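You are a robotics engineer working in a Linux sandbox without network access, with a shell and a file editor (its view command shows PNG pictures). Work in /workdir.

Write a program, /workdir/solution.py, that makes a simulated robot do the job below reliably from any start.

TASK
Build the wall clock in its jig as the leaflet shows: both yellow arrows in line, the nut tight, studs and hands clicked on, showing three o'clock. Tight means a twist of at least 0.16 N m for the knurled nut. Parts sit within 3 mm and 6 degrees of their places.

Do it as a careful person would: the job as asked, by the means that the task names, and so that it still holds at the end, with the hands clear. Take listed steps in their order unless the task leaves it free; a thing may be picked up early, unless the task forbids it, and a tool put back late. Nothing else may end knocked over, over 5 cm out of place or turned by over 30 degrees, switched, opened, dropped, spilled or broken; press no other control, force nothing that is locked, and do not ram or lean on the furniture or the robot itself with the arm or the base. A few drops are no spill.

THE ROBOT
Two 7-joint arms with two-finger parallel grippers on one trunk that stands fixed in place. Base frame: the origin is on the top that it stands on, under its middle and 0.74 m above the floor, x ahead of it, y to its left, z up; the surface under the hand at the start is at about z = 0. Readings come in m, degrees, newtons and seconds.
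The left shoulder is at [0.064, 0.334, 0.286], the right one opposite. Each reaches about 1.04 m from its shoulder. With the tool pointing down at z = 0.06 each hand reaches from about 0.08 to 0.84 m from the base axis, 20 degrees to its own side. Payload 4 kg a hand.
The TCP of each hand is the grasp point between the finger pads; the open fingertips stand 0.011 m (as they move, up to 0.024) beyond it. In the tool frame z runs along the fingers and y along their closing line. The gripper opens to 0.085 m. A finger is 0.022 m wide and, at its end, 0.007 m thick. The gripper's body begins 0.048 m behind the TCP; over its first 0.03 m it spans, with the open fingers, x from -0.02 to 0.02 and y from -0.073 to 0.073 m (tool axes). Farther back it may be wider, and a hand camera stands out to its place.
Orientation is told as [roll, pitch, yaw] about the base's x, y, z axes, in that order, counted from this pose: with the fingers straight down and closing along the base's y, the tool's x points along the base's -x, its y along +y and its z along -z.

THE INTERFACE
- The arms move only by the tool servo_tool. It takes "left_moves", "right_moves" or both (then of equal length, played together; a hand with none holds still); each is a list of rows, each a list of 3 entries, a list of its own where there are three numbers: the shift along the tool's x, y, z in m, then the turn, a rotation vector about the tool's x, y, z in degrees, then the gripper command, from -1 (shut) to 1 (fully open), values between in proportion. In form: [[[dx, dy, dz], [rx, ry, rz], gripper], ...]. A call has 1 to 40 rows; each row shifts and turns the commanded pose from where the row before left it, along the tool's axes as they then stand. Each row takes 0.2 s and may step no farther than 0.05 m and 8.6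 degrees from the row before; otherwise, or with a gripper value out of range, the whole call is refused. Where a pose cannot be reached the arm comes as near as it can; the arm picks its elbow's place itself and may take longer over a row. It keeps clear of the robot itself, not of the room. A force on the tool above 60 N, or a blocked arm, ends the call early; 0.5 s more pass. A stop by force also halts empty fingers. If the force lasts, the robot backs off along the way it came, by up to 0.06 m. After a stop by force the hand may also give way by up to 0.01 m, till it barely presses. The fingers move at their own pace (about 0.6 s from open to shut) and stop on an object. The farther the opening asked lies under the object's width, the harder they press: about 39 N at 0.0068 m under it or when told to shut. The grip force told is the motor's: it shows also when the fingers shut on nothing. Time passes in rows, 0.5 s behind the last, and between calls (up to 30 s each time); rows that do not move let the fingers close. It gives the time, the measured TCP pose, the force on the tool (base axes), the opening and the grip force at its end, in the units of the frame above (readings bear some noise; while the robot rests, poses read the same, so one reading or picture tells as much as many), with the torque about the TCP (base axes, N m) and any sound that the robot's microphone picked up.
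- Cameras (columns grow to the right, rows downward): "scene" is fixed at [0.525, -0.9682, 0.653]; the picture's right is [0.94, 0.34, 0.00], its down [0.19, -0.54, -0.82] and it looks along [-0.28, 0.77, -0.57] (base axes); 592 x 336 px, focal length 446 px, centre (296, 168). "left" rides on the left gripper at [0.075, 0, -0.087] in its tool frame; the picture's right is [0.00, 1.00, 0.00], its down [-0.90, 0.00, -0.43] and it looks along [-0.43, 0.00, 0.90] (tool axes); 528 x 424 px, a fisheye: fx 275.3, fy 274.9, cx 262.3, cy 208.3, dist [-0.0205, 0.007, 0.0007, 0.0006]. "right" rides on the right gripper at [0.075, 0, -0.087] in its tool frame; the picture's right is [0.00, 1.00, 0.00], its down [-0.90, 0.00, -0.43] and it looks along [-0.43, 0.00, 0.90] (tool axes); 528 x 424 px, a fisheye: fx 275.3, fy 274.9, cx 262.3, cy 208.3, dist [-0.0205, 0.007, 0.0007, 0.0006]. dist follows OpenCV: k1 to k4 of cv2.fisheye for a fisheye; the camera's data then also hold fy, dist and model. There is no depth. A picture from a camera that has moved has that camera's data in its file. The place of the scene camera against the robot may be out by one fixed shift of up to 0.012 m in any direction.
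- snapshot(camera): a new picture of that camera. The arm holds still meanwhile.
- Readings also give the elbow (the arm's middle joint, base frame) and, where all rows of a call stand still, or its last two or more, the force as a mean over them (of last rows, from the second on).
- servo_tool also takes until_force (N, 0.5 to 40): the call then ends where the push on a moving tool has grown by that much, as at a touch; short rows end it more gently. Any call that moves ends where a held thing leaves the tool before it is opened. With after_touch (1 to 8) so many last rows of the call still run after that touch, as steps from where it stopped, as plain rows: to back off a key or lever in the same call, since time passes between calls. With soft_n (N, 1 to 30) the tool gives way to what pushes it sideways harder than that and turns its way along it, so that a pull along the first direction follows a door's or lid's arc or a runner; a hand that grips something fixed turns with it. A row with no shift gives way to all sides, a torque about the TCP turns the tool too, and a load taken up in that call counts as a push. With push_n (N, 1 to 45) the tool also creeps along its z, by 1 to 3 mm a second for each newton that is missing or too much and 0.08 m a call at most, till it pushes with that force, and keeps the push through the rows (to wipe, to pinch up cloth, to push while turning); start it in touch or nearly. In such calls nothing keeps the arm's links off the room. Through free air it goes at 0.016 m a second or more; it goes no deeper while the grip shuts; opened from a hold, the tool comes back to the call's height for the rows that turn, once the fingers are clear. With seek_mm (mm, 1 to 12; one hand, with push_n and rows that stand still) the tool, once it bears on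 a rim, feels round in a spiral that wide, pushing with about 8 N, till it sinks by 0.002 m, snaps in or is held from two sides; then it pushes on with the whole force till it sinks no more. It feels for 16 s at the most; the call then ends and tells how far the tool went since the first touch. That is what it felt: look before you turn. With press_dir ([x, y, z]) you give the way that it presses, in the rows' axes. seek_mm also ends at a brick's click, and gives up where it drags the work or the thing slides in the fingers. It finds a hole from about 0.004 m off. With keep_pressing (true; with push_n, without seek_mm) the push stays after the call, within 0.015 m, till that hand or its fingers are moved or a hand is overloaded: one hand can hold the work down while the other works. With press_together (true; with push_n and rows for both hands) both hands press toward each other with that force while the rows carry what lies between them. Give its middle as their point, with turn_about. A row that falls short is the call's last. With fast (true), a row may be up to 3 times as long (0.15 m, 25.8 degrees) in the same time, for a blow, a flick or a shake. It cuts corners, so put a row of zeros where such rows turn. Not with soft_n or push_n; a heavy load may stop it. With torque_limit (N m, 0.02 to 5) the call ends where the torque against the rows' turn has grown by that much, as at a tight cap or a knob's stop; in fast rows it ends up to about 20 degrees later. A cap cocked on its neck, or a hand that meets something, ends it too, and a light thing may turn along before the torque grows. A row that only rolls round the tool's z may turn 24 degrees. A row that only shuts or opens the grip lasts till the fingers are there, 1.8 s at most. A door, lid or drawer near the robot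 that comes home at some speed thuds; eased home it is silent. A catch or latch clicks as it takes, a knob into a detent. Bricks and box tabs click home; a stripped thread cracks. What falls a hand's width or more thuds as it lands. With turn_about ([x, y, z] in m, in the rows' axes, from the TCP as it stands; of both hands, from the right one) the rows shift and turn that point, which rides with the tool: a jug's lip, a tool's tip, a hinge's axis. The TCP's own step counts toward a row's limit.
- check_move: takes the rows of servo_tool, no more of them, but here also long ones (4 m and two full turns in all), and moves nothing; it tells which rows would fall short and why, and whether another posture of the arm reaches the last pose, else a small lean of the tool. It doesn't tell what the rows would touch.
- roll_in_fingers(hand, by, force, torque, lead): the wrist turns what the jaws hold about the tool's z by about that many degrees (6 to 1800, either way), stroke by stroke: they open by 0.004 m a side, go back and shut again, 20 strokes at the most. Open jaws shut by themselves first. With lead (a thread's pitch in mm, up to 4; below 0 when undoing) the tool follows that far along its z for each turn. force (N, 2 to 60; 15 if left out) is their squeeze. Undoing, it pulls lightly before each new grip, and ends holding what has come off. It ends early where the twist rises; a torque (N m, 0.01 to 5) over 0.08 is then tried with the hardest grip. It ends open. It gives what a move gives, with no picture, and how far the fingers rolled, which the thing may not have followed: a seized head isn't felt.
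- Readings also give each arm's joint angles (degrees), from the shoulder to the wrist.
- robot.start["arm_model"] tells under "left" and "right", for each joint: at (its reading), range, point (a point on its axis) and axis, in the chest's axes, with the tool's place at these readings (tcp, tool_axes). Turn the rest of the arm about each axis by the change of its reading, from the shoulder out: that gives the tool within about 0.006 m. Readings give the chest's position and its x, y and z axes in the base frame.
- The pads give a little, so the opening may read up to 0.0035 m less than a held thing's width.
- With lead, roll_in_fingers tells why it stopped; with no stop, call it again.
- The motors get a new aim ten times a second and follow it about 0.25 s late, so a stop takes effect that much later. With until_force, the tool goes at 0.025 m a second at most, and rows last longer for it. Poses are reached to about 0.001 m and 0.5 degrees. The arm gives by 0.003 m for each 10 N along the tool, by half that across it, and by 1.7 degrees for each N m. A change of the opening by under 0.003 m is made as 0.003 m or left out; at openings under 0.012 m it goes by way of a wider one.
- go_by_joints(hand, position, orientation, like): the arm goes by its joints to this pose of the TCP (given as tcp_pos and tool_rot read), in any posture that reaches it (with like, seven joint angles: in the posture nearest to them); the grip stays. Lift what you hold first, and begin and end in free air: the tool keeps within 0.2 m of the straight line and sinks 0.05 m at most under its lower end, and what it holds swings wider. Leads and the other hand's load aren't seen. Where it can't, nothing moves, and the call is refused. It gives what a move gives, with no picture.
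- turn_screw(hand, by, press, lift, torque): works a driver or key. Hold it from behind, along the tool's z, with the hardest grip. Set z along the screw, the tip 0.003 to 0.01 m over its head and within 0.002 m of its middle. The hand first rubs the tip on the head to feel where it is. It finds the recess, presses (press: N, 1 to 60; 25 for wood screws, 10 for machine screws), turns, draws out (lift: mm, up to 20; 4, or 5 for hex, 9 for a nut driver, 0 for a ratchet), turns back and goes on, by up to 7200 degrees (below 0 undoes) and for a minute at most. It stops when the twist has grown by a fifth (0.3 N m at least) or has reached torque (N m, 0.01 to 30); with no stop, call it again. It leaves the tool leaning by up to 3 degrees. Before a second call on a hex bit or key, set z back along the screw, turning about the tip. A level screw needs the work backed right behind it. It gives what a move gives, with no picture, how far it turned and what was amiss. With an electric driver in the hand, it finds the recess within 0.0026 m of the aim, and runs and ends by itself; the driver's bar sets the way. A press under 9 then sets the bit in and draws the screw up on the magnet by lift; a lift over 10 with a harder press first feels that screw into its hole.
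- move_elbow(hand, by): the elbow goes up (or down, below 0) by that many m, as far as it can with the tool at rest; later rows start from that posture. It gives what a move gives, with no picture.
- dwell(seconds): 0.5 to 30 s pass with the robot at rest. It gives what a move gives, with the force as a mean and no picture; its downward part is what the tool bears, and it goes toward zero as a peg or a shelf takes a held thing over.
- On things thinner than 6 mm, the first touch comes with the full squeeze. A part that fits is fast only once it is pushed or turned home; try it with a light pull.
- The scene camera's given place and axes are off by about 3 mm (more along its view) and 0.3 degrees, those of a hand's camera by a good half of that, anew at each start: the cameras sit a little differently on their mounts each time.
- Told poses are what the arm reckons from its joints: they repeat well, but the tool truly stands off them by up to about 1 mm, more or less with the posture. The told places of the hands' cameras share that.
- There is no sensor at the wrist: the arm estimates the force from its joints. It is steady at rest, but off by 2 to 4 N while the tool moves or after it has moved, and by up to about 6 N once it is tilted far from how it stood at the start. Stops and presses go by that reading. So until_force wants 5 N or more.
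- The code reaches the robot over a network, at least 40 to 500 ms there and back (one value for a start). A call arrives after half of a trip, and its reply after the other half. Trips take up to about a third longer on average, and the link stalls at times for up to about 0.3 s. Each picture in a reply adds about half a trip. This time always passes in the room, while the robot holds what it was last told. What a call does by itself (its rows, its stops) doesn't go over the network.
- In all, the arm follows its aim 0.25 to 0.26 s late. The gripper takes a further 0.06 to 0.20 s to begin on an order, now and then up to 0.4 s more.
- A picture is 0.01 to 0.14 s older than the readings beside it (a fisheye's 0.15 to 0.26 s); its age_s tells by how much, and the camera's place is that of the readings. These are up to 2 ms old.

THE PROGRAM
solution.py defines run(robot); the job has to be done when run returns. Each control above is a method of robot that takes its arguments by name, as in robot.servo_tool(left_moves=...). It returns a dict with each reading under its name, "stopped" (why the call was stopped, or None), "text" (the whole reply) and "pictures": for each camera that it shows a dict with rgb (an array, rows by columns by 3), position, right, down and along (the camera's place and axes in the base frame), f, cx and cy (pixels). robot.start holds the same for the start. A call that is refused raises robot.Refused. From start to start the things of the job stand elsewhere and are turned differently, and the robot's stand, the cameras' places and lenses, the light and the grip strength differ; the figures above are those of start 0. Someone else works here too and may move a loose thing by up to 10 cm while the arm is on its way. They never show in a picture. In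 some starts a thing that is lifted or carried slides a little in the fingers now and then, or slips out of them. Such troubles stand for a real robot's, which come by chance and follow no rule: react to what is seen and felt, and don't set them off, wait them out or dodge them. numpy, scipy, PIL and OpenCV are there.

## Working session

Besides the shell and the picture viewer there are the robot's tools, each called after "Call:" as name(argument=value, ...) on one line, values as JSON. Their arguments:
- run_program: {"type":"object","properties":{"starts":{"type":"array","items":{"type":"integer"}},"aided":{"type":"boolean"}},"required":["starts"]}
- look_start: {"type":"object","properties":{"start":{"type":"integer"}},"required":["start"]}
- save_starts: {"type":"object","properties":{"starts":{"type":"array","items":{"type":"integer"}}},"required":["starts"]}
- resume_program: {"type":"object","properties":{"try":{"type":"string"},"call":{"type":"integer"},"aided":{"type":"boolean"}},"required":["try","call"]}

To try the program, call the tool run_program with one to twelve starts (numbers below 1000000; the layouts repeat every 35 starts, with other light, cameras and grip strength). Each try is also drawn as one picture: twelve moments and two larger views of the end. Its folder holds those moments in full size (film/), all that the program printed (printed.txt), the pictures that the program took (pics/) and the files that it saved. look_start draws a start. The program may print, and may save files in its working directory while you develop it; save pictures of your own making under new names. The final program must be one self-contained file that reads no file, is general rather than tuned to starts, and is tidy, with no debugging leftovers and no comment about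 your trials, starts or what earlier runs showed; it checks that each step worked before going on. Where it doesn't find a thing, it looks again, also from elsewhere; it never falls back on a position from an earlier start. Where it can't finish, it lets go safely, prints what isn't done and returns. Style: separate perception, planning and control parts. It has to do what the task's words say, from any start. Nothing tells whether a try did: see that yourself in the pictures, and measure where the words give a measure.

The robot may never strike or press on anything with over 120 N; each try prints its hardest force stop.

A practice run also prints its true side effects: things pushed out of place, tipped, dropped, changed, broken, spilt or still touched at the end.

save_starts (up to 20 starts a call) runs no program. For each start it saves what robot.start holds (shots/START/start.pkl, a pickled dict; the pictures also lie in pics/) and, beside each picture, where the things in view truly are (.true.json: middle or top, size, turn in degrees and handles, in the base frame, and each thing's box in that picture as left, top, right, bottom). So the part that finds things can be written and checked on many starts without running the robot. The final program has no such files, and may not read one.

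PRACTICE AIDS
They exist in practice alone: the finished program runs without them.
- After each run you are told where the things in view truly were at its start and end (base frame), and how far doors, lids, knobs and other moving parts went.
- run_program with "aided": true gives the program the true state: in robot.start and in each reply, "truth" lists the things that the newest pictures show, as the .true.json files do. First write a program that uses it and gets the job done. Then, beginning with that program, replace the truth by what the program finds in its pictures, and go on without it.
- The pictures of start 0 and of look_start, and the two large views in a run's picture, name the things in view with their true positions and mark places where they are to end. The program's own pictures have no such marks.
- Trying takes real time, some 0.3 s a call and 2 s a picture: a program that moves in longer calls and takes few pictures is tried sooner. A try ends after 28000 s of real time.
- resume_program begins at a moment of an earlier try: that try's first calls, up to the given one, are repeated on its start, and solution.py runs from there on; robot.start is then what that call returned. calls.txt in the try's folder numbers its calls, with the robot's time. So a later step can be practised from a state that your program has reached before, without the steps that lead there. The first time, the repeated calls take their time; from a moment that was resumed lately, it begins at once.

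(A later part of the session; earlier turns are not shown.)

```bash
cd /workdir; cat src/70_control.py exp/lab.py
```

```text
# ======================================================================================
# Control
# ======================================================================================

class Setback(Exception):
    """A step didn't work out and may be tried again."""


class Rig:
    """The link to the robot, with its newest readings."""

    def __init__(self, robot):
        self.robot, self.readings = robot, dict(robot.start)

    def call(self, control, **arguments):
        try:
            reply = getattr(self.robot, control)(**arguments)
        except self.robot.Refused as refusal:
            raise Setback(f"{control} was refused: {refusal}") from None
        self.readings.update(reply)
        return reply


class Arm:
    """One arm with its gripper and camera."""

    MAX_ROWS = 40
    TOUCH = 6.0

    def __init__(self, rig, hand):
        self.rig, self.hand = rig, hand
        self.chain = Chain(rig.readings, hand)
        self.grip = FULL_OPENING
        picture = View(rig.readings["pictures"][hand])
        self.mount = self.pose.inverse() @ picture.camera

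    def _reading(self, name):
        return np.array(self.rig.readings[f"{self.hand}_{name}"], float)

    @property
    def pose(self):
        angles = Rotation.from_euler("xyz", self._reading("tool_rot"), degrees=True)
        return Pose(self._reading("tcp_pos"), angles.as_matrix() @ DOWN)

    @property
    def joints(self):
        return self._reading("joint angles")

    @property
    def opening(self):
        return float(self._reading("width"))

    @property
    def force(self):
        return self._reading("wrist_force")

    def look(self):
        picture = self.rig.call("snapshot", camera=self.hand)["pictures"][self.hand]
        return View(picture, self.pose @ self.mount, self.pose, self.opening)

    def still(self, count=1):
        return [[[0.0] * 3, [0.0] * 3, float(np.clip(2 * self.grip / FULL_OPENING - 1, -1, 1))]] * count

    def rows(self, start, goal, count):
        """Rows for a straight move in so many equal steps."""
        swing = turn_vector(start.R.T @ goal.R) / count
        return [[(start.toward(goal, i / count).R.T @ (goal.p - start.p) / count).tolist(), swing.tolist(),
                 self.still()[0][2]] for i in range(count)]

    def rows_through(self, goals, step):
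        rows, here = [], self.pose
        for goal in goals:
            distance, angle = here.gap(goal)
            if distance > 0.05 * MM or angle > 0.05:
                rows += self.still(1 if rows else 0) + self.rows(here, goal, int(max(distance / step, angle / 8.0)) + 1)
                here = goal
        return rows

    def play(self, rows, **options):
        """Sends rows; tells why the arm was stopped, if it was."""
        for first in range(0, len(rows), self.MAX_ROWS):
            moves = {f"{self.hand}_moves": rows[first:first + self.MAX_ROWS]}
            stopped = self.rig.call("servo_tool", **moves, **options)["stopped"]
            if stopped:
                return stopped
        return None

    def glide(self, *goals, step=0.035):
        """Moves straight through free air."""
        stopped = self.play(self.rows_through(goals, step))
        if stopped or self.pose.gap(goals[-1])[0] > 5 * MM:
            raise Setback(f"the {self.hand} arm didn't get through: {stopped or 'out of reach'}")

    def feel(self, goal, force=TOUCH, step=0.003):
        """Moves slowly toward a goal; tells whether the tool met something on the way."""
        return self.play(self.rows_through([goal], step), until_force=force) is not None

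    def swing(self, joints):
        """Goes to a posture by the joints."""
        goal = self.chain.forward(joints)[0]
        angles = Rotation.from_matrix(goal.R @ DOWN).as_euler("xyz", degrees=True)
        stopped = self.rig.call("go_by_joints", hand=self.hand, position=goal.p.tolist(),
                                orientation=angles.tolist(), like=joints.tolist())["stopped"]
        if stopped:
            raise Setback(f"the {self.hand} arm didn't get through: {stopped}")

    def follow(self, legs):
        """Goes along a route of poses and postures."""
        for straight, group in itertools.groupby(legs, lambda leg: isinstance(leg, Pose)):
            if not straight:
                for joints in group:
                    self.swing(joints)
                continue
            goals = [goal for goal in group]
            if any(self.pose.gap(goal)[0] > 2.5 * MM or self.pose.gap(goal)[1] > 1.5 for goal in goals):
                self.glide(*goals)

    def set_grip(self, opening):
        self.grip = opening
        self.play(self.still())
import pickle, time, os
np.set_printoptions(suppress=True, linewidth=200, precision=2)
LOG = open('log.txt', 'w')
def say(*a):
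    print(*a, file=LOG); LOG.flush()
class Rec:
    def __init__(s, robot, st):
        s.r = robot; s.Refused = robot.Refused; s.n = 0
        s.start = dict(robot.start)
        if 'arm_model' not in s.start or robot.start['time_s'] > 0:
            base = pickle.load(open(f'/workdir/shots/{st}/start.pkl', 'rb'))
            s.base = base
        else: s.base = s.start
    def __getattr__(s, name):
        def f(**kw):
            t = time.time(); rep = getattr(s.r, name)(**kw); s.n += 1
            hands = [h for h in ('left', 'right') if h + '_moves' in kw or kw.get('hand') == h]
            opt = {k: v for k, v in kw.items() if 'moves' not in k and k not in ('position', 'orientation', 'like', 'hand')}
            say(f"  #{s.n} {name} {opt} t={rep.get('time_s')}", *[f"{h[0]} n={len(kw.get(h+'_moves',[]))} p={np.array(rep[h+'_tcp_pos'])*1000} r={rep[h+'_tool_rot']} F={rep[h+'_wrist_force']} M={rep[h+'_moment']} w={rep[h+'_width']} g={rep[h+'_gripper_force']} q={np.round(rep[h+'_joint angles']).astype(int)}" for h in hands], rep['stopped'] or '')
            extra = [l for l in rep['text'].split('\n') if not l.startswith(('left_', 'right_', 'time_s', 'chest'))]
            if name != 'snapshot' and extra: say('     TEXT', ' | '.join(extra)[:600])
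            return rep
        return f
def tool_at(p, yaw, lean=0.0):
    """camera side toward yaw; lean>0: fingers point toward the camera side"""
    R = turn(Z, yaw + 180) @ DOWN
    return Pose(p, R @ turn(Y, lean))
class Lab:
    def __init__(s, robot, st=0, jig=None):
        s.rec = Rec(robot, st); s.rig = Rig(s.rec)
        now = dict(s.rig.readings); s.rig.readings.update(s.rec.base)
        s.L, s.R = Arm(s.rig, 'left'), Arm(s.rig, 'right'); s.rig.readings.update(now)
        if 0: s.R.mount = Pose(MOUNT.p + np.array([-0.72, -0.41, -0.6]) * MM, MOUNT.R @ turn([0.27, -0.146, -0.04], 0.31).T)
        for a in (s.L, s.R): a.chain.rest = np.array([0, -8, 0, 62, 0, 105, 150.0 * (1 if a is s.L else -1)])
        s.jig = jig or Pose.level([0.3245, -0.128, 0], 45)
        J = s.jig
        leaf = Pose(J.apply([0.183, 0.033, 0]), J.R @ turn(Y, 30))
        s.fix = {'table': (Shape([box((-2000, 2000), (-2000, 2000), (-100, 0))], spacing=5000), Pose()),
                 'walls': (Shape([box((420, 600), (-2000, 2000), (0, 2000)), box((-2000, 2000), (770, 900), (0, 2000))], spacing=5000), J),
                 'leaf': (Shape([box((-8, 60), (-215, 215), (0, 320))], spacing=5000), leaf),
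                 'jig': (JIG, J), 'tray': (TRAY, J @ Pose([-0.0609, -0.1974, 0])), 'rack': (RACK, J @ Pose([0.0758, -0.1872, 0])),
                 'ped': (PEDESTAL, J @ Pose([0.059, 0.2153, 0]))}
        s.n = 0
    def mover(s, arm, held=None, margin=2):
        other = s.L if arm is s.R else s.R
        probes = hand_probes(arm.opening, margin)
        if held is not None: probes = np.vstack([probes, held])
        return Mover(arm.chain, [*s.fix.values(), *TRUNK, *other.chain.bodies(other.joints)], probes)
    def go(s, arm, goal, onward=(), held=None):
        t = time.time(); m = s.mover(arm, held); q = m.posture_for(goal, onward)
        if q is None: raise Setback('no posture')
        legs = m.route(arm.joints, goal, q, onward)
        if legs is None: raise Setback('no route')
        say('go', arm.hand, goal.p * 1000, ''.join('L' if isinstance(l, Pose) else 'J' for l in legs), 'plan %.2f' % (time.time() - t))
        arm.follow(legs)
    def look(s, arm, name):
        v = arm.look(); pic = s.rig.readings['pictures'][arm.hand]
        pickle.dump(dict(pic=pic, tool=(v.tool.p, v.tool.R), cam=(v.camera.p, v.camera.R), opening=v.opening), open(name + '.pkl', 'wb'))
        return v
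    def fit(s, name, shape, guess, views, **kw):
        f = fit_outline(shape, guess, views, **kw)
        say('fit', name, f.pose.p * 1000, 'moved', (f.pose.p - guess.p) * 1000, 'yaw %.1f tilt %.1f score %.2f n %d' % (f.pose.yaw, f.pose.tilt, f.score, f.count))
        return f.pose
    def settle(s, arm, goal, tol=0.25):
        for _ in range(3):
            if arm.pose.gap(goal)[0] < tol * MM: break
            arm.glide(goal)
    def park(s, arm):
        q = arm.chain.rest.copy(); q[6] = np.clip(arm.joints[6], -150, 150)
        m = s.mover(arm)
        for q2, h in itertools.product((-8, -20), (0, 0.2, 0.3)):
            q[1] = q2; q[3] = 54 - q2 * 1.5
            legs, trail = m._trace(arm.joints, [arm.pose.raised(max(0, h - arm.pose.p[2])), q])
            if trail and all(m.fits(x) for x in trail[1:]): return arm.follow(legs)
        raise Setback('cannot park')
    def calibrate(s, A):
        s.park(s.L if A is s.R else s.R)
        g = tool_at(s.jig.p + Z * 0.13, heading(s.jig.p - A.chain.shoulder)); q = next(A.chain.postures(g)); vs = []
        for i, q7 in enumerate(np.array([-110, 0, 110]) * np.sign(-A.joints[6])):
            q[6] = q7
            if i == 0: s.go(A, A.chain.forward(q)[0])
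            else: A.swing(q)
            vs.append(s.look(A, f'{A.hand}_cal{i}'))
        A.mount, A.jig = fit_mount(vs, JIG, s.jig); say('mount', A.mount.p * 1000, 'jig', A.jig.p * 1000, A.jig.yaw)
    def save(s, name, **more):
        P = lambda v: (v.p, v.R)
        pickle.dump(dict(L=P(s.L.mount), R=P(s.R.mount), Lj=P(s.L.jig), Rj=P(s.R.jig), grips=(s.L.grip, s.R.grip), more={k: P(v) for k, v in more.items()}), open(name + '.state', 'wb'))
        say('CHECKPOINT', name, 'call', s.rec.n)
    def restore(s, path):
        d = pickle.load(open('/workdir/runs/' + path + '.state', 'rb'))
        s.L.mount, s.R.mount, s.L.jig, s.R.jig = (Pose(*d[k]) for k in ('L', 'R', 'Lj', 'Rj')); s.L.grip, s.R.grip = d['grips']
        return {k: Pose(*v) for k, v in d['more'].items()}
    def pick(s, A, name, shape, guess, yaw, tip_z, width, open_by=0.012, squeeze=0.01):
        """vertical grasp; tip_z = fingertip height in the part's frame"""
        at = lambda pose: tool_at(pose.p + Z * (tip_z + fingertip(width)), yaw(pose) if callable(yaw) else yaw)
        s.go(A, at(guess).raised(0.055)); A.set_grip(min(FULL_OPENING, width + open_by + 0.01)); v = s.look(A, name + '_seen')
        pose = s.fit(name, shape, guess, [v], reaches=(8, 5, 3, 2, 1.5, 1.5))
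        A.set_grip(width + open_by); A.glide(at(pose).raised(0.015)); A.feel(at(pose), 8); A.set_grip(max(0, width - squeeze))
        grasp = A.pose.inverse() @ pose; grasp.p[1] = 0
        A.glide(A.pose.raised(0.06))
        return grasp
    def inhand(s, A, name, shape, grasp, v):
        held = s.fit(name + ' held', shape, A.pose @ grasp, [v], shift=(2, 0.5, 0.1), swing=(0.5, 0.5, 2), axes=A.pose.R, reaches=(4, 3, 2, 1.5, 1.5))
        return A.pose.inverse() @ held
    def both(s, start, goal, GL, GR, step=0.012, **kw):
        d, a = start.gap(goal); n = int(max(d / step, a / 3)) + 1
        path = [start.toward(goal, i / n) for i in range(n + 1)]
        rows = {f'{A.hand}_moves': [A.rows(p @ G, q @ G, 1)[0] for p, q in zip(path, path[1:])] for A, G in ((s.L, GL), (s.R, GR))}
        return s.rig.call('servo_tool', **rows, **kw)['stopped']
```

```bash
cd /workdir; cat /tmp/s1.py; echo ------; cat /tmp/c1.py; echo ------; cat tools/dev.py tools/build.py tools/fake.py tools/truth.py; cat tools/lg.sh
```

```text
exec(open('/tmp/c1.py').read().split("if __name__")[0])
class Plan:
    """A picture redrawn as seen from straight above a level plane, with the directions of its edges."""
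    def __init__(self, view, height, cell, reach):
        foot = view.at_height(view.centre - [0, 0.15 * view.size[1]], height)
        ticks = np.arange(-reach, reach, cell)
        self.points = np.stack(np.meshgrid(foot[0] + ticks, foot[1] + ticks, [height]), -1)[:, :, 0]
        self.cell, self.height = cell, height
        shown = view.shows(self.points[::4, ::4].reshape(-1, 3)).reshape(self.points[::4, ::4].shape[:2])
        self.shown = cv2.erode(cv2.resize(shown.astype(np.uint8), self.points.shape[1::-1], interpolation=cv2.INTER_NEAREST), np.ones((5, 5), np.uint8))
        self.image = np.log(view.sample(view.project(self.points)) + 0.05)
        rise_y, rise_x = np.gradient(cv2.GaussianBlur(self.image, (0, 0), 0.7), axis=(0, 1))
        doubled = ((rise_x + 1j * rise_y) ** 2).sum(-1)
        doubled *= self.shown / (np.abs(doubled) + 0.07 ** 2)
        self.edges = cv2.GaussianBlur(np.dstack([doubled.real, doubled.imag]).astype(np.float32), (0, 0), 0.8)
    def matches(self, shape, level, yaws, count):
        points, tangents = shape.outline(np.array([0.0, 0.0, 50.0]))
        keep = (np.abs(points[:, 2] - level) < 11 * MM) & (np.abs(tangents[:, 2]) < 0.5)
        points, tangents = points[keep], tangents[keep]
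        half = int(np.linalg.norm(points[:, :2], axis=1).max() / self.cell) + 2
        scores = []
        for yaw in yaws:
            cells = np.round(points @ turn(Z, yaw).T / self.cell).astype(int) + half
            doubled = 2 * (np.arctan2(tangents[:, 1], tangents[:, 0]) + np.radians(yaw + 90))
            kernel = np.zeros((2 * half + 1, 2 * half + 1, 2), np.float32)
            np.add.at(kernel, (cells[:, 1], cells[:, 0]), np.c_[np.cos(doubled), np.sin(doubled)] / len(points))
            scores.append(sum(cv2.filter2D(self.edges[..., i], -1, kernel[..., i], borderType=cv2.BORDER_CONSTANT) for i in (0, 1)))
        best, which = np.max(scores, 0), np.argmax(scores, 0)
        peaks = np.argwhere(best == cv2.dilate(best, np.ones((9, 9), np.uint8)))
        peaks = sorted(map(tuple, peaks), key=lambda cell: -best[cell])[:count]
        return [Fit(Pose.level(self.points[cell] - Z * level, yaws[which[cell]]), float(best[cell]), 0) for cell in peaks]
if __name__=='__main__':
  for s in range(35):
    d=start(s); h='right' if s in(9,11,21) else 'left'; v=sview(d,h); J=jigguess(s); out=[]; t=time.time()
    for shape,level,off,step in ((JIG,0.04,(0,0,0),5),(TRAY,0.008,(-0.0609,-0.1974,0),5),(RACK,0.012,(0.0758,-0.1872,0),5)):
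        P=Plan(v,level,0.002,0.4); m=P.matches(shape,level,np.arange(0,360,step),4); T=J@Pose(off)
        out.append(' '.join(('*' if x.pose.gap(T)[0]<0.012 else '')+'%.2f(%d)'%(x.score,wrap(x.pose.yaw-T.yaw)) for x in m[:3]))
    print(s,' | '.join(out),'%.1f'%(time.time()-t))
------
exec(open('/workdir/tools/dev.py').read())
sys.path.insert(0,'/workdir/tools'); from truth import things
def sview(d,h):
    T=Pose(d[h+'_tcp_pos'],Rotation.from_euler('xyz',d[h+'_tool_rot'],degrees=True).as_matrix()@DOWN)
    v=View(d['pictures'][h],None,T,d[h+'_width']); v.raw=d['pictures'][h]['rgb']; return v
def jigguess(s): return Pose.level([0.2895,-0.0935,0],45) if s in(2,3,12,14,24,33) else Pose.level([0.24,0.18,0],0) if s in (9,11,21) else Pose.level([0.3245,-0.128,0],45)
if __name__=='__main__':
  for s in range(0,35,2):
    d=start(s); h='right' if s in(9,11,21) else 'left'; v=sview(d,h)
    f=fit_outline(JIG,jigguess(s),[v],shift=(10,10,.1),swing=(.1,.1,3),reaches=(8,5,3,2,1.5)); J=f.pose
    def col(p):
        p=np.array(p); ok=v.shows(p); return np.median(v.sample(v.project(p[ok])),0)*255
    tab=col(J.apply([[u,w,0] for u in np.linspace(-.05,.15,9) for w in (-.33,-.36,.12)]))
    wood=col(J.apply([[0.0758+u,-0.1872+w,0.012] for u in (-.02,.02) for w in (-.04,0,.04)]))
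    yel=col(J.apply([[0.106,0,0.039]]))
    print(s,(J.p*1000).round(1),round(J.yaw,1),round(f.score,2),'table',tab.round(),'wood',wood.round(),'yel',yel.round(),'warm tab %.2f wood %.2f'%(np.log(tab[0]/tab[2]),np.log(wood[0]/wood[2])-np.log(tab[0]/tab[2])))
------
import glob, pickle, sys, json, time
for f in sorted(glob.glob('/workdir/src/[1-6]*.py')): exec(compile(open(f).read(),f,'exec'))
sys.path.insert(0,'/workdir/tools')
from mont import mont
np.set_printoptions(suppress=True,linewidth=160)
def load(run,name): return pickle.load(open(f'/workdir/runs/{run}/{name}.pkl','rb'))
def start(s): return pickle.load(open(f'/workdir/shots/{s}/start.pkl','rb'))
M0=Pose(MOUNT.p+np.array([-0.72,-0.41,-0.6])*MM, MOUNT.R@turn([0.27,-0.146,-0.04],0.31).T)
def oldview(run,name,mount=None):
    d=load(run,name); h=d['cam']
    T=Pose(d[h+'_tcp_pos'],Rotation.from_euler('xyz',d[h+'_tool_rot'],degrees=True).as_matrix()@DOWN)
    v=View(d['pic'],T@(mount or M0),T,d[h+'_width']); v.raw=d['pic']['rgb']; return v
def show(view,items=(),ctr=None,n=40,k=6,gamma=0.8,edges=True):
    """crop round 3D point ctr with outlines of (shape,pose)"""
    im=(getattr(view,'raw',None)/255. if hasattr(view,'raw') else view.rgb)[...,::-1]
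    im=(255*np.clip(im/max(0.4,np.percentile(im,99.5)),0,1)**gamma).astype(np.uint8)
    if ctr is None: x0=y0=0
    else:
        u=view.project(np.asarray(ctr,float)); x0,y0=int(np.clip(u[0],0,im.shape[1]))-n,int(np.clip(u[1],0,im.shape[0]))-n
        im=cv2.copyMakeBorder(im,n,n,n,n,0)[y0+n:y0+3*n,x0+n:x0+3*n]
    im=cv2.resize(im,None,fx=k,fy=k,interpolation=cv2.INTER_CUBIC)
    for it in items:
        e=Edges(view,it[0],it[1],1.5,sign=it[2] if len(it)>2 else None)
        if len(e.points)==0: continue
        for p,a in zip(e.pixels,e.agreement()):
            q=(p-(x0,y0)+0.5)*k-0.5
            cv2.circle(im,(int(round(q[0])),int(round(q[1]))),1 if k>=2 else 0,(0,255,0) if a>0.4 else (255,0,255),-1)
    return im
def tri(views,pix):
    A=np.zeros((3,3)); b=np.zeros(3)
    for v,u in zip(views,pix):
        d=v.ray(np.array(u,float)); M=np.eye(3)-np.outer(d,d); A+=M; b+=M@v.camera.p
    return np.linalg.solve(A,b)
def measure(make,x0,views,sig=None,reaches=(4,3,2,1.5,1.5,1.5),sign=None):
    """make(x)->list of (shape,pose); fits parameters x by edges (sample counts must not change for small steps)"""
    x=np.array(x0,float); sig=np.full(len(x),3.0) if sig is None else np.array(sig,float)
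    for reach in reaches:
        H=np.diag(sig**-2.0); g=-(x-x0)/sig**2; base=make(x); alt=[make(x+np.eye(len(x))[i]*1e-4) for i in range(len(x))]
        for j,(sh,po) in enumerate(base):
            W=po.apply(sh.points); dW=np.array([(a[j][1].apply(a[j][0].points)-W)/1e-4 if len(a[j][0].points)==len(W) else W*0 for a in alt])
            for v in views:
                e=Edges(v,sh,po,reach,[b for i,b in enumerate(base) if i!=j],sign)
                if not len(e.points): continue
                idx=np.argmin(((e.points[:,None]-W[None])**2).sum(-1),1)
                J=np.einsum('pnk,nk->np',dW[:,idx],e.gradient); w=e.weights(0.6*reach)
                H+=J.T@(J*w[:,None]); g+=J.T@(w*e.offsets)
        x+=np.linalg.solve(H,g)
    return x
def labview(run,name):
    d=load(run,name); v=View(d['pic'],Pose(*d['cam']),Pose(*d['tool']),d['opening']); v.raw=d['pic']['rgb']; return v
"""build.py [exp files...]: concatenates src (and experiment files) into solution.py"""
import sys, glob
files=sorted(glob.glob('/workdir/src/[0-9]*.py'))
out=''.join(open(f).read() for f in files)
for f in sys.argv[1:]: out+='\n\n'+open(f).read()
open('/workdir/solution.py','w').write(out)
compile(out,'solution.py','exec'); print(len(out.splitlines()),'lines')
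"""dry run of solution.py on a kinematic stand-in (pictures are the start's): catches typos"""
import sys, pickle, os, numpy as np
os.makedirs('/tmp/dry',exist_ok=True); os.chdir('/tmp/dry')
ns={}; exec(compile(open('/workdir/solution.py').read(),'solution.py','exec'),ns); globals().update({k:v for k,v in ns.items() if not k.startswith('__')})
class Fake:
    class Refused(Exception): pass
    def __init__(s,st):
        s.start=pickle.load(open(f'/workdir/shots/{st}/start.pkl','rb')); s.d=dict(s.start); s.c={h:Chain(s.start,h) for h in('left','right')}
        s.q={h:np.array(s.start[h+'_joint angles']) for h in s.c}
    def rep(s,**k):
        for h in s.c:
            T=s.c[h].forward(s.q[h])[0]; s.d[h+'_tcp_pos']=T.p.tolist(); s.d[h+'_tool_rot']=Rotation.from_matrix(T.R@DOWN).as_euler('xyz',degrees=True).round(1).tolist(); s.d[h+'_joint angles']=s.q[h].tolist()
        s.d['time_s']=round(s.d['time_s'],1)
        return {**s.d,'text':'',**k}
    def servo_tool(s,**kw):
        for h in s.c:
            rows=kw.get(h+'_moves')
            if not rows: continue
            T=s.c[h].forward(s.q[h])[0]
            for d,r,g in rows:
                assert np.linalg.norm(d)<=0.05 and np.linalg.norm(r)<=(24 if r[0]==r[1]==0 else 8.6) and len(rows)<=40
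                T=T@Pose(d,Rotation.from_rotvec(r,degrees=True).as_matrix()); s.d[h+'_width']=(g+1)/2*0.085
                q=s.c[h].track(s.q[h],T)
                if q is not None: s.q[h]=q
        s.d['time_s']+=0.5+0.2*len(kw.get('left_moves') or kw.get('right_moves'))
        return s.rep()
    def go_by_joints(s,hand,position,orientation,like):
        s.d['time_s']+=max(2.6,np.abs(s.q[hand]-like).max()/20); s.q[hand]=np.array(like); return s.rep()
    def __getattr__(s,n): return lambda **k: s.rep()
f=Fake(int(sys.argv[1]) if len(sys.argv)>1 else 0)
import re
for run in sys.argv[2:]:
    for line in open(f'/workdir/runs/{run}/log.txt'):
        for h,w,q in re.findall(r' ([lr]) n=\d+ .*?w=(\S+) .*?q=\[([^]]*)\]',line):
            h={'l':'left','r':'right'}[h]; f.q[h]=np.array(q.split(),float); f.d[h+'_width']=float(w)
    f.d['time_s']=1.0; f.start=f.rep()
ns['run'](f)
import json,sys,pickle
def things(s):
    out={}
    for c in ('scene','left','right'):
        for t in json.load(open(f'/workdir/shots/{s}/pics/000_{c}.true.json'))['things']:
            out[(t['name'],tuple(t['centre']))]=t
    return sorted(out.values(),key=lambda t:t['name'])
if __name__=='__main__':
    for s in range(35):
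        T=things(s)
        d=pickle.load(open(f'/workdir/shots/{s}/start.pkl','rb'))
        print('---',s,'L',d['left_tcp_pos'],d['left_tool_rot'],'R',d['right_tcp_pos'],d['right_tool_rot'],'chest',d['chest position'])
        print('   ', ' | '.join(f"{t['name'][:9]} {t['centre']} y{t['yaw']:.0f} t{t['tilt']}" for t in T if 'stud' not in t['name']))
        print('   gold', [t['tilt'] for t in T if 'gold' in t['name']],'white',[t['tilt'] for t in T if 'white' in t['name']])
#!/bin/bash
# lg.sh run [from-call]: short log
awk -v from="${2:-0}" '/^  #/{split($1,a,"#"); on=(a[2]+0>=from)} on||from==0{print}' /workdir/runs/$1/log.txt | grep -v 'snapshot' | sed -E "s/(left|right) joints allow a turn about the tool's z of: \[[^]]*\]( \| )?//g; s/ q=\[[^]]*\]//g; s/stopped in row ([0-9]+) \((left|right) hand\): the force on the tool changed by as much as was asked; the commanded pose now lies on the row's line, as far along as the tool got/STOP\1/g; s/servo_tool //; s/ +/ /g" | grep -v -E '^ TEXT ?(STOP[0-9]*)?$' | cut -c1-${3:-330}
```

```bash
cd /workdir; for f in a3 a5 a6 a7 a9 a10 a11; do echo "#### $f"; cat exp/$f.py; done
```

```text
#### a3
def run(robot):
    b = Lab(robot); L, R = b.L, b.R
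    try:
        b.calibrate(R); b.calibrate(L)
        mov = Pose.level([0.0564, -0.1654, 0], 73)
        grasp = b.pick(L, 'mov', MOVEMENT, mov, lambda p: p.yaw + 90, 0.0085, 0.056, 0.018)
        seat = L.jig.raised(0.04)
        b.go(L, (seat @ grasp.inverse()).raised(0.03), held=grasp.apply(MOVEMENT.vertices())); v = b.look(L, 'movover')
        grasp = b.inhand(L, 'mov', MOVEMENT, grasp, v); T = seat @ grasp.inverse()
        L.glide(T.raised(0.012)); L.feel(T.raised(-0.004), step=0.002); say('seat gap', (L.pose.p - T.p) * 1000)
        L.set_grip(0.066); L.glide(L.pose.raised(0.07)); v = b.look(L, 'movin')
        movL = b.fit('movin', MOVEMENT, seat, [v]); b.park(L)
        # rubber washer
        grasp = b.pick(R, 'rub', RUBBER_WASHER, Pose([0.356, -0.302, 0.018]), 135, -0.002, 0.026, squeeze=0.003)
        b.save('rub', grasp=grasp, movL=movL)
        T = tool_at(R.jig.p + Z * 0.12, 135); b.go(R, T); v = b.look(R, 'rubover')
        grasp = b.inhand(R, 'rub', RUBBER_WASHER, grasp, v)
        mov = b.fit('mov by right', MOVEMENT, R.jig.raised(0.04), [v], shift=(3, 3, 0.1), screens=[(RUBBER_WASHER, R.pose @ grasp)])
        def over(z, off=(0, 0, 0)): return T.shifted(mov.p * [1, 1, 0] + Z * z + np.array(off) * MM - (T @ grasp).p)
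        for off in ((0, 0, 0), (1, 0, 0), (-1, 0, 0), (0, 1.5, 0)):
            R.glide(over(0.094, off)); R.feel(over(0.068, off), step=0.002)
            say('TRY', off, 'washer at', ((R.pose @ grasp).p - mov.p * [1, 1, 0]) * 1000); b.look(R, f'rubtry{off[0]}{off[1]}')
            R.glide(R.pose.raised(0.094 - (R.pose @ grasp).p[2]))
            v = R.look(); grasp = b.inhand(R, 'rub', RUBBER_WASHER, grasp, v)
            mov = b.fit('mov by right', MOVEMENT, mov, [v], shift=(3, 3, 0.1), screens=[(RUBBER_WASHER, R.pose @ grasp)])
        R.glide(over(0.094)); R.feel(over(0.0585), step=0.002); R.set_grip(0.036); R.glide(R.pose.raised(0.06)); b.look(R, 'rubon')
        b.save('rubon', mov=mov, movL=movL)
    except Setback as e:
        say('SETBACK', e)
#### a5
def run(robot):
    b = Lab(robot); L, R = b.L, b.R
    st = b.restore('012_start0/atdisc'); mov = st['mov']; D0 = st['D0']
    try:
        c = (mov.p + L.jig.p - R.jig.p) * [1, 1, 0]
        def grips(D, phi, w, gap):
            r = np.sqrt(0.09 ** 2 - (w / 2) ** 2) + 0.011 + gap; z = Z * (0.001 + fingertip(w))
            return [D.inverse() @ tool_at(D.p + direction(phi) * r + z, phi + 180), D.inverse() @ tool_at(D.p - direction(phi) * r + z, phi + 180)]
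        w = 0.06; phi = 175
        G = grips(D0, phi, w, -0.007)
        b.rig.call('servo_tool', left_moves=L.rows(L.pose, D0 @ G[0], 10), right_moves=R.rows(R.pose, D0 @ G[1], 10))
        def see(name, guess):
            return b.fit(name, DISC, guess, [b.look(L, name)], shift=(3, 3, 3), swing=(2, 2, 2), reaches=(6, 4, 3, 2, 1.5, 1.5))
        D1 = see('discgrip', D0)
        GL, GR = D1.inverse() @ L.pose, D1.inverse() @ R.pose
        b.both(D1, D1.raised(0.055), GL, GR, step=0.008)
        D2 = Pose.level(c + Z * 0.105, L.jig.yaw)
        b.both(D1.raised(0.055), D2, GL, GR)
        D = see('discover', L.pose @ GL.inverse())
        for off in ((1.5, 0), (0, -1), (0, 0)):
            GL, GR = D.inverse() @ L.pose, D.inverse() @ R.pose
            T = Pose.level(c + np.array([*off, 74]) * MM, L.jig.yaw)
            b.both(D, T, GL, GR, step=0.006); D = see(f'dischover{off[0]}{off[1]}', L.pose @ GL.inverse())
            GL, GR = D.inverse() @ L.pose, D.inverse() @ R.pose
            b.both(D, T.raised(-0.026 if off == (0, 0) else -0.014), GL, GR, step=0.002, until_force=6)
            D = see(f'discdown{off[0]}{off[1]}', L.pose @ GL.inverse()); say('TRY', off, (D.p - c) * 1000)
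            if off != (0, 0):
                GL, GR = D.inverse() @ L.pose, D.inverse() @ R.pose
                b.both(D, D.raised(0.078 - D.p[2]), GL, GR, step=0.004); D = see('up', L.pose @ GL.inverse())
        out = unit(L.pose.p - R.pose.p) * [1, 1, 0] * 0.013
        b.rig.call('servo_tool', left_moves=L.rows(L.pose, L.pose.shifted(out), 6), right_moves=R.rows(R.pose, R.pose.shifted(-out), 6))
        b.rig.call('servo_tool', left_moves=L.rows(L.pose, L.pose.raised(0.06), 3), right_moves=R.rows(R.pose, R.pose.raised(0.06), 3))
        D = see('discon', D); b.park(L)
        b.save('discon', mov=mov, D=D)
    except Setback as e:
        say('SETBACK', e)
#### a6
def run(robot):
    b = Lab(robot); L, R = b.L, b.R
    st = b.restore('012_start0/atdisc'); mov = st['mov']
    try:
        L.glide(L.pose.raised(0.05)); R.glide(R.pose.shifted([0.08, -0.12, 0.02])); b.park(L)
        D = Pose.level(mov.p * [1, 1, 0] + Z * 0.052, R.jig.yaw); b.fix['disc'] = (DISC, D); 
        b.go(R, tool_at(D.p * [1, 1, 0] + Z * 0.135, 135)); D = b.fit('disc', DISC, D, [b.look(R, 'disc')], shift=(3, 3, 0.1), swing=(.1, .1, 3))
        grasp = b.pick(R, 'steel', STEEL_WASHER, Pose([0.392, -0.339, 0.018]), 135, -0.0015, 0.0228, squeeze=0.003)
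        T = tool_at(D.p * [1, 1, 0] + Z * 0.12, 135); b.go(R, T); v = b.look(R, 'steelover')
        grasp = b.inhand(R, 'steel', STEEL_WASHER, grasp, v)
        D = b.fit('disc', DISC, D, [v], shift=(3, 3, 0.1), swing=(.1, .1, 3))
        def over(z, off=(0, 0, 0)): return T.shifted(D.p * [1, 1, 0] + Z * z + np.array(off) * MM - (T @ grasp).p)
        for off in ((1.2, 0, 0), (0, -0.7, 0), (0, 0, 0)):
            R.glide(over(0.080, off)); R.feel(over(0.0685, off), step=0.002)
            say('TRY', off, 'washer at', ((R.pose @ grasp).p - D.p * [1, 1, 0]) * 1000); b.look(R, f'steeltry{off[0]}{off[1]}')
            if off != (0, 0, 0):
                R.glide(R.pose.raised(0.082 - (R.pose @ grasp).p[2]))
                v = R.look(); grasp = b.inhand(R, 'steel', STEEL_WASHER, grasp, v)
        R.set_grip(0.034); R.glide(R.pose.raised(0.045)); b.look(R, 'steelon')
        grasp = b.pick(R, 'nut', NUT, Pose([0.467, -0.342, 0.008]), 135, 0.0015, 0.023, squeeze=0.003)
        T = tool_at(D.p * [1, 1, 0] + Z * 0.12, 135); b.go(R, T); v = b.look(R, 'nutover')
        grasp = b.inhand(R, 'nut', NUT, grasp, v)
        D = b.fit('disc', DISC, D, [v], shift=(3, 3, 0.1), swing=(.1, .1, 3))
        b.save('nutover', D=D, grasp=grasp)
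        R.glide(over(0.080)); R.feel(over(0.066), step=0.001); say('nut at', ((R.pose @ grasp).p - D.p * [1, 1, 0]) * 1000); b.look(R, 'nuton')
        b.save('nuton', D=D, grasp=grasp)
        for i in range(3):
            b.rig.call('roll_in_fingers', hand='right', by=720, force=15, torque=0.2, lead=1.0)
            v = b.look(R, f'nutroll{i}'); b.fit('disc', DISC, D, [v], shift=(3, 3, 0.1), swing=(.1, .1, 5))
            b.fit('nut', NUT, Pose(D.p * [1, 1, 0] + Z * 0.072), [v], shift=(.5, .5, 4))
    except Setback as e:
        say('SETBACK', e)
#### a7
def run(robot):
    b = Lab(robot); L, R = b.L, b.R
    st = b.restore('014_start0/nuton'); D = st['D']; b.fix['disc'] = (DISC, D)
    def see(name):
        v = b.look(R, name); d = b.fit('disc', DISC, D, [v], shift=(3, 3, 0.1), swing=(.1, .1, 5), reaches=(8, 5, 3, 2, 1.5, 1.5))
        b.fit('nut', NUT, Pose(d.p * [1, 1, 0] + Z * 0.070), [v], shift=(.3, .3, 4)); return d
    try:
        for i in range(9):
            rep = b.rig.call('roll_in_fingers', hand='right', by=180 if i == 0 else 360, force=15, torque=0.25, lead=1.0)
            R.grip = R.opening; D = see(f'n{i}')
            R.glide(tool_at(D.p * [1, 1, 0] + Z * (0.0675 + 0.024), R.pose.yaw))
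            if i == 3: b.save('nutmid', D=D)
            if rep['stopped']: break
        b.save('nutdown', D=D)
        b.rig.call('roll_in_fingers', hand='right', by=180, force=15, torque=0.25, lead=1.0); D = see('again')
        R.glide(tool_at(D.p * [1, 1, 0] + Z * (0.0675 + 0.024), R.pose.yaw))
        b.rig.call('roll_in_fingers', hand='right', by=180, force=15, torque=0.5, lead=1.0); D = see('again2')
        R.glide(tool_at(D.p * [1, 1, 0] + Z * (0.0675 + 0.024), R.pose.yaw))
        R.set_grip(0.0)
        for i in range(8):
            R.play([[[0, 0, 0], [0, 0, 8], -1]]); b.rig.call('dwell', seconds=0.5)
        see('again3')
    except Setback as e:
        say('SETBACK', e)
#### a9
def run(robot):
    b = Lab(robot); L, R = b.L, b.R
    st = b.restore('016_start0/nutdown'); D = st['D']; b.fix['disc'] = (DISC, D)
    try:
        R.set_grip(0.0)
        for f in (6, 9, 12, 15, 20, 25):
            R.feel(R.pose.raised(-0.014), f, step=0.001); b.look(R, f'press{f}')
        R.feel(R.pose.raised(0.012), 15, step=0.001); b.look(R, 'goldpulled')
        R.set_grip(0.03); R.glide(R.pose.raised(0.04)); b.look(R, 'goldin0')
        for k, (spot, hour, off) in enumerate((((0.687, -0.23), 12, (2, 0, 0)),)):
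            grasp = b.pick(R, f'gold{k}', GOLD_STUD, Pose([*spot, 0.0065]), 135, 0.002, 0.0174, squeeze=0.02)
            hole = D.apply(np.r_[HOUR_SPOTS[hour][:2], 14] * MM)
            T = tool_at(hole + Z * 0.055, 135); b.go(R, T); v = b.look(R, f'goldover{k}')
            grasp = b.inhand(R, 'gold', GOLD_STUD, grasp, v)
            D = b.fit('disc', DISC, D, [v], shift=(3, 3, 0.1), swing=(.1, .1, 3), screens=[(GOLD_STUD, R.pose @ grasp)])
            hole = D.apply(np.r_[HOUR_SPOTS[hour][:2], 14] * MM)
            def over(z, off=(0, 0, 0)): return T.shifted(hole + Z * z + np.array(off) * MM - (T @ grasp).p)
            R.glide(over(0.0085, off))
            b.rig.call('servo_tool', right_moves=R.still(2), push_n=20, seek_mm=4)
            say('   F', R.force, 'head underside above disc', ((R.pose @ grasp).p - hole) * 1000); b.look(R, 'sought')
            R.set_grip(0.03); R.glide(R.pose.raised(0.03)); v = b.look(R, 'goldin1')
            b.fit('in', GOLD_STUD, Pose(hole + Z * 0.002), [v], shift=(1, 1, 3), swing=(5, 5, 1))
        b.save('gold', D=D)
    except Setback as e:
        say('SETBACK', e)
#### a10
def run(robot):
    b = Lab(robot); L, R = b.L, b.R
    st = b.restore('018_start0/gold'); D = st['D']; b.fix['disc'] = (DISC, D)
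    def lying(c, yaw): 
        a = direction(yaw); return Pose(np.r_[c[:2], 0.006] - a * 0.00125, np.array([Z, np.cross(a, Z), a]).T)
    def find(name, c):
        b.go(R, tool_at([*c, 0.085], 135)); v = b.look(R, name)
        fits = [fit_outline(WHITE_STUD, lying(c, y), [v], shift=(3, 3, 0.1), swing=(.1, .1, 20)) for y in range(0, 360, 30)]
        f = max(fits, key=lambda f: f.score); say('found', f.pose.p * 1000, heading(f.pose.axis), [round(f.score, 2) for f in fits]); return f.pose
    def grasp_for(theta, h0):
        t = np.radians(theta); back = np.array([np.cos(t), 0, np.sin(t)]); x = np.array([-np.sin(t), 0, np.cos(t)])
        corner = np.array([-5.2 + 22 * np.sin(t), 0, h0]) * MM
        return Pose(corner + x * 0.011 + back * fingertip(0.012), np.array([x, np.cross(-back, x), -back]).T)
    try:
        R.set_grip(0.028)
        v = None
        for k, (c, mode) in enumerate((((0.574, -0.308), 'table'), ((0.691, -0.112), 'table'), ((0.629, -0.381), 'rack'))):
            S = find(f'w{k}', c); G = grasp_for(28, -5) if mode == 'table' else grasp_for(23, -3)
            T = S @ G; b.go(R, T.shifted(-T.axis * 0.045), [T]); v = b.look(R, f'wnear{k}')
            S = b.fit('near', WHITE_STUD, S, [v], shift=(2, 2, 0.1), swing=(.1, .1, 10)); T = S @ G
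            R.glide(T.shifted(-T.axis * 0.012)); R.feel(T, 8); R.set_grip(0.0); grasp = R.pose.inverse() @ S; grasp.p[1] = 0
            R.glide(R.pose.raised(0.06)); v = b.look(R, f'wheld{k}')
            held = b.fit('held', WHITE_STUD, R.pose @ grasp, [v], shift=(2, 0.3, 1), swing=(0.5, 5, 1), axes=R.pose.R); say('   tilt in hand', angle_between(held.axis, (R.pose @ grasp).axis))
            grasp = R.pose.inverse() @ held if 0 else grasp
            rack = b.fix['rack'][1]
            spot = np.r_[c, 0.0065] if mode == 'table' else rack.apply([0.0, -0.063, 0.0185])
            m = b.mover(R); options = []
            for az in range(0, 360, 20):
                P = Pose.level(spot, az) @ grasp.inverse(); q = m.posture_for(P.raised(0.03), [P])
                if q is not None and m.hand_fits(P.raised(0.005)): options.append((round(R.chain.strain(q) + P.gap(R.pose)[1] / 100, 2), az))
            say('options', sorted(options))
            for _, az in sorted(options):
                P = Pose.level(spot, az) @ grasp.inverse()
                try: b.go(R, P.raised(0.03), [P]); break
                except Setback as e: say(az, e)
            v = b.look(R, f'wover{k}')
            if mode == 'rack':
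                rack = b.fit('rack', RACK, rack, [v], shift=(3, 3, 0.1), swing=(.1, .1, 1), reaches=(8, 5, 3, 2, 1.5, 1.5)); spot = rack.apply([0.0, -0.063, 0.0185]); P = Pose.level(spot, az) @ grasp.inverse()
            R.glide(P.raised(0.005)); R.feel(P.raised(-0.003), 5, step=0.001); say('stud at', ((R.pose @ grasp).p - spot) * 1000); b.look(R, f'wdown{k}')
            R.set_grip(0.028); b.look(R, f'wopen{k}'); R.glide(R.pose.shifted(-R.pose.axis * 0.02 + Z * 0.03)); b.look(R, f'wleft{k}')
        b.save('white', D=D)
    except Setback as e:
        say('SETBACK', e)
#### a11
def run(robot):
    b = Lab(robot); L, R = b.L, b.R
    st = b.restore('018_start0/gold'); D = st['D']; b.fix['disc'] = (DISC, D); R.grip = 0.028
    try:
        for name, shape, hub, yaw, top, hour, cam in (('hour', HOUR_HAND, Pose.level([0.408, -0.296, 0.018], -51).apply([-0.020, 0, 0]), -51, 0.0835, 3, 180),
                                                ('minute', MINUTE_HAND, Pose.level([0.471, -0.287, 0.018], -45).apply([-0.0295, 0, 0]), -45, 0.091, 12, 0)):
            b.go(R, tool_at(hub + Z * 0.08, yaw + cam)); R.set_grip(0.035); v = b.look(R, name + 'seen')
            guess = Pose.level(hub, yaw)
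            if name == 'minute': guess = Pose(hub, guess.R @ turn(Y, 11))
            P = b.fit(name, shape, guess, [v], shift=(5, 5, 1), swing=(2, 2, 10), reaches=(10, 6, 4, 3, 2, 1.5, 1.5))
            G = tool_at([0, 0, 0.001 + fingertip(0.014)], cam); T = P @ G
            R.set_grip(0.026); R.glide(T.shifted(-T.axis * 0.015)); R.feel(T, 8); R.set_grip(0.0); grasp = R.pose.inverse() @ P; grasp.p[1] = 0
            R.glide(R.pose.shifted(-T.axis * 0.03)); R.glide(R.pose.raised(0.04))
            def seat(z): return Pose.level(D.p * [1, 1, 0] + Z * z, D.yaw - 30 * hour) @ grasp.inverse()
            b.go(R, seat(0.108)); v = b.look(R, name + 'over')
            held = b.fit(name + ' held', shape, R.pose @ grasp, [v], shift=(2, 0.5, 0.3), swing=(1, 2, 8), axes=R.pose.R, reaches=(6, 4, 3, 2, 1.5, 1.5)); grasp = R.pose.inverse() @ held
            D = b.fit('disc', DISC, D, [v], shift=(3, 3, 0.1), swing=(.1, .1, 3), screens=[(shape, held)])
            R.glide(seat(0.094)); b.look(R, name + 'low')
            b.save(name, D=D, grasp=grasp)
            def where(): say('   hub', ((R.pose @ grasp).p - D.p * [1, 1, 0]) * 1000, 'F', R.force)
            if name == 'hour': R.feel(seat(top + 0.002)); where()
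            b.rig.call('servo_tool', right_moves=R.still(2), push_n=15, seek_mm=3); where(); b.look(R, name + 'sought')
            R.feel(R.pose.raised(-0.008), 15, step=0.001); where()
            R.set_grip(0.028); R.glide(R.pose.raised(0.035)); v = b.look(R, name + 'on')
            b.fit(name + ' on', shape, Pose.level(D.p * [1, 1, 0] + Z * (top - 0.007), D.yaw - 30 * hour), [v], shift=(.5, .5, 3), swing=(1, 1, 8))
        R.glide(R.pose.raised(0.05))
    except Setback as e:
        say('SETBACK', e)
```

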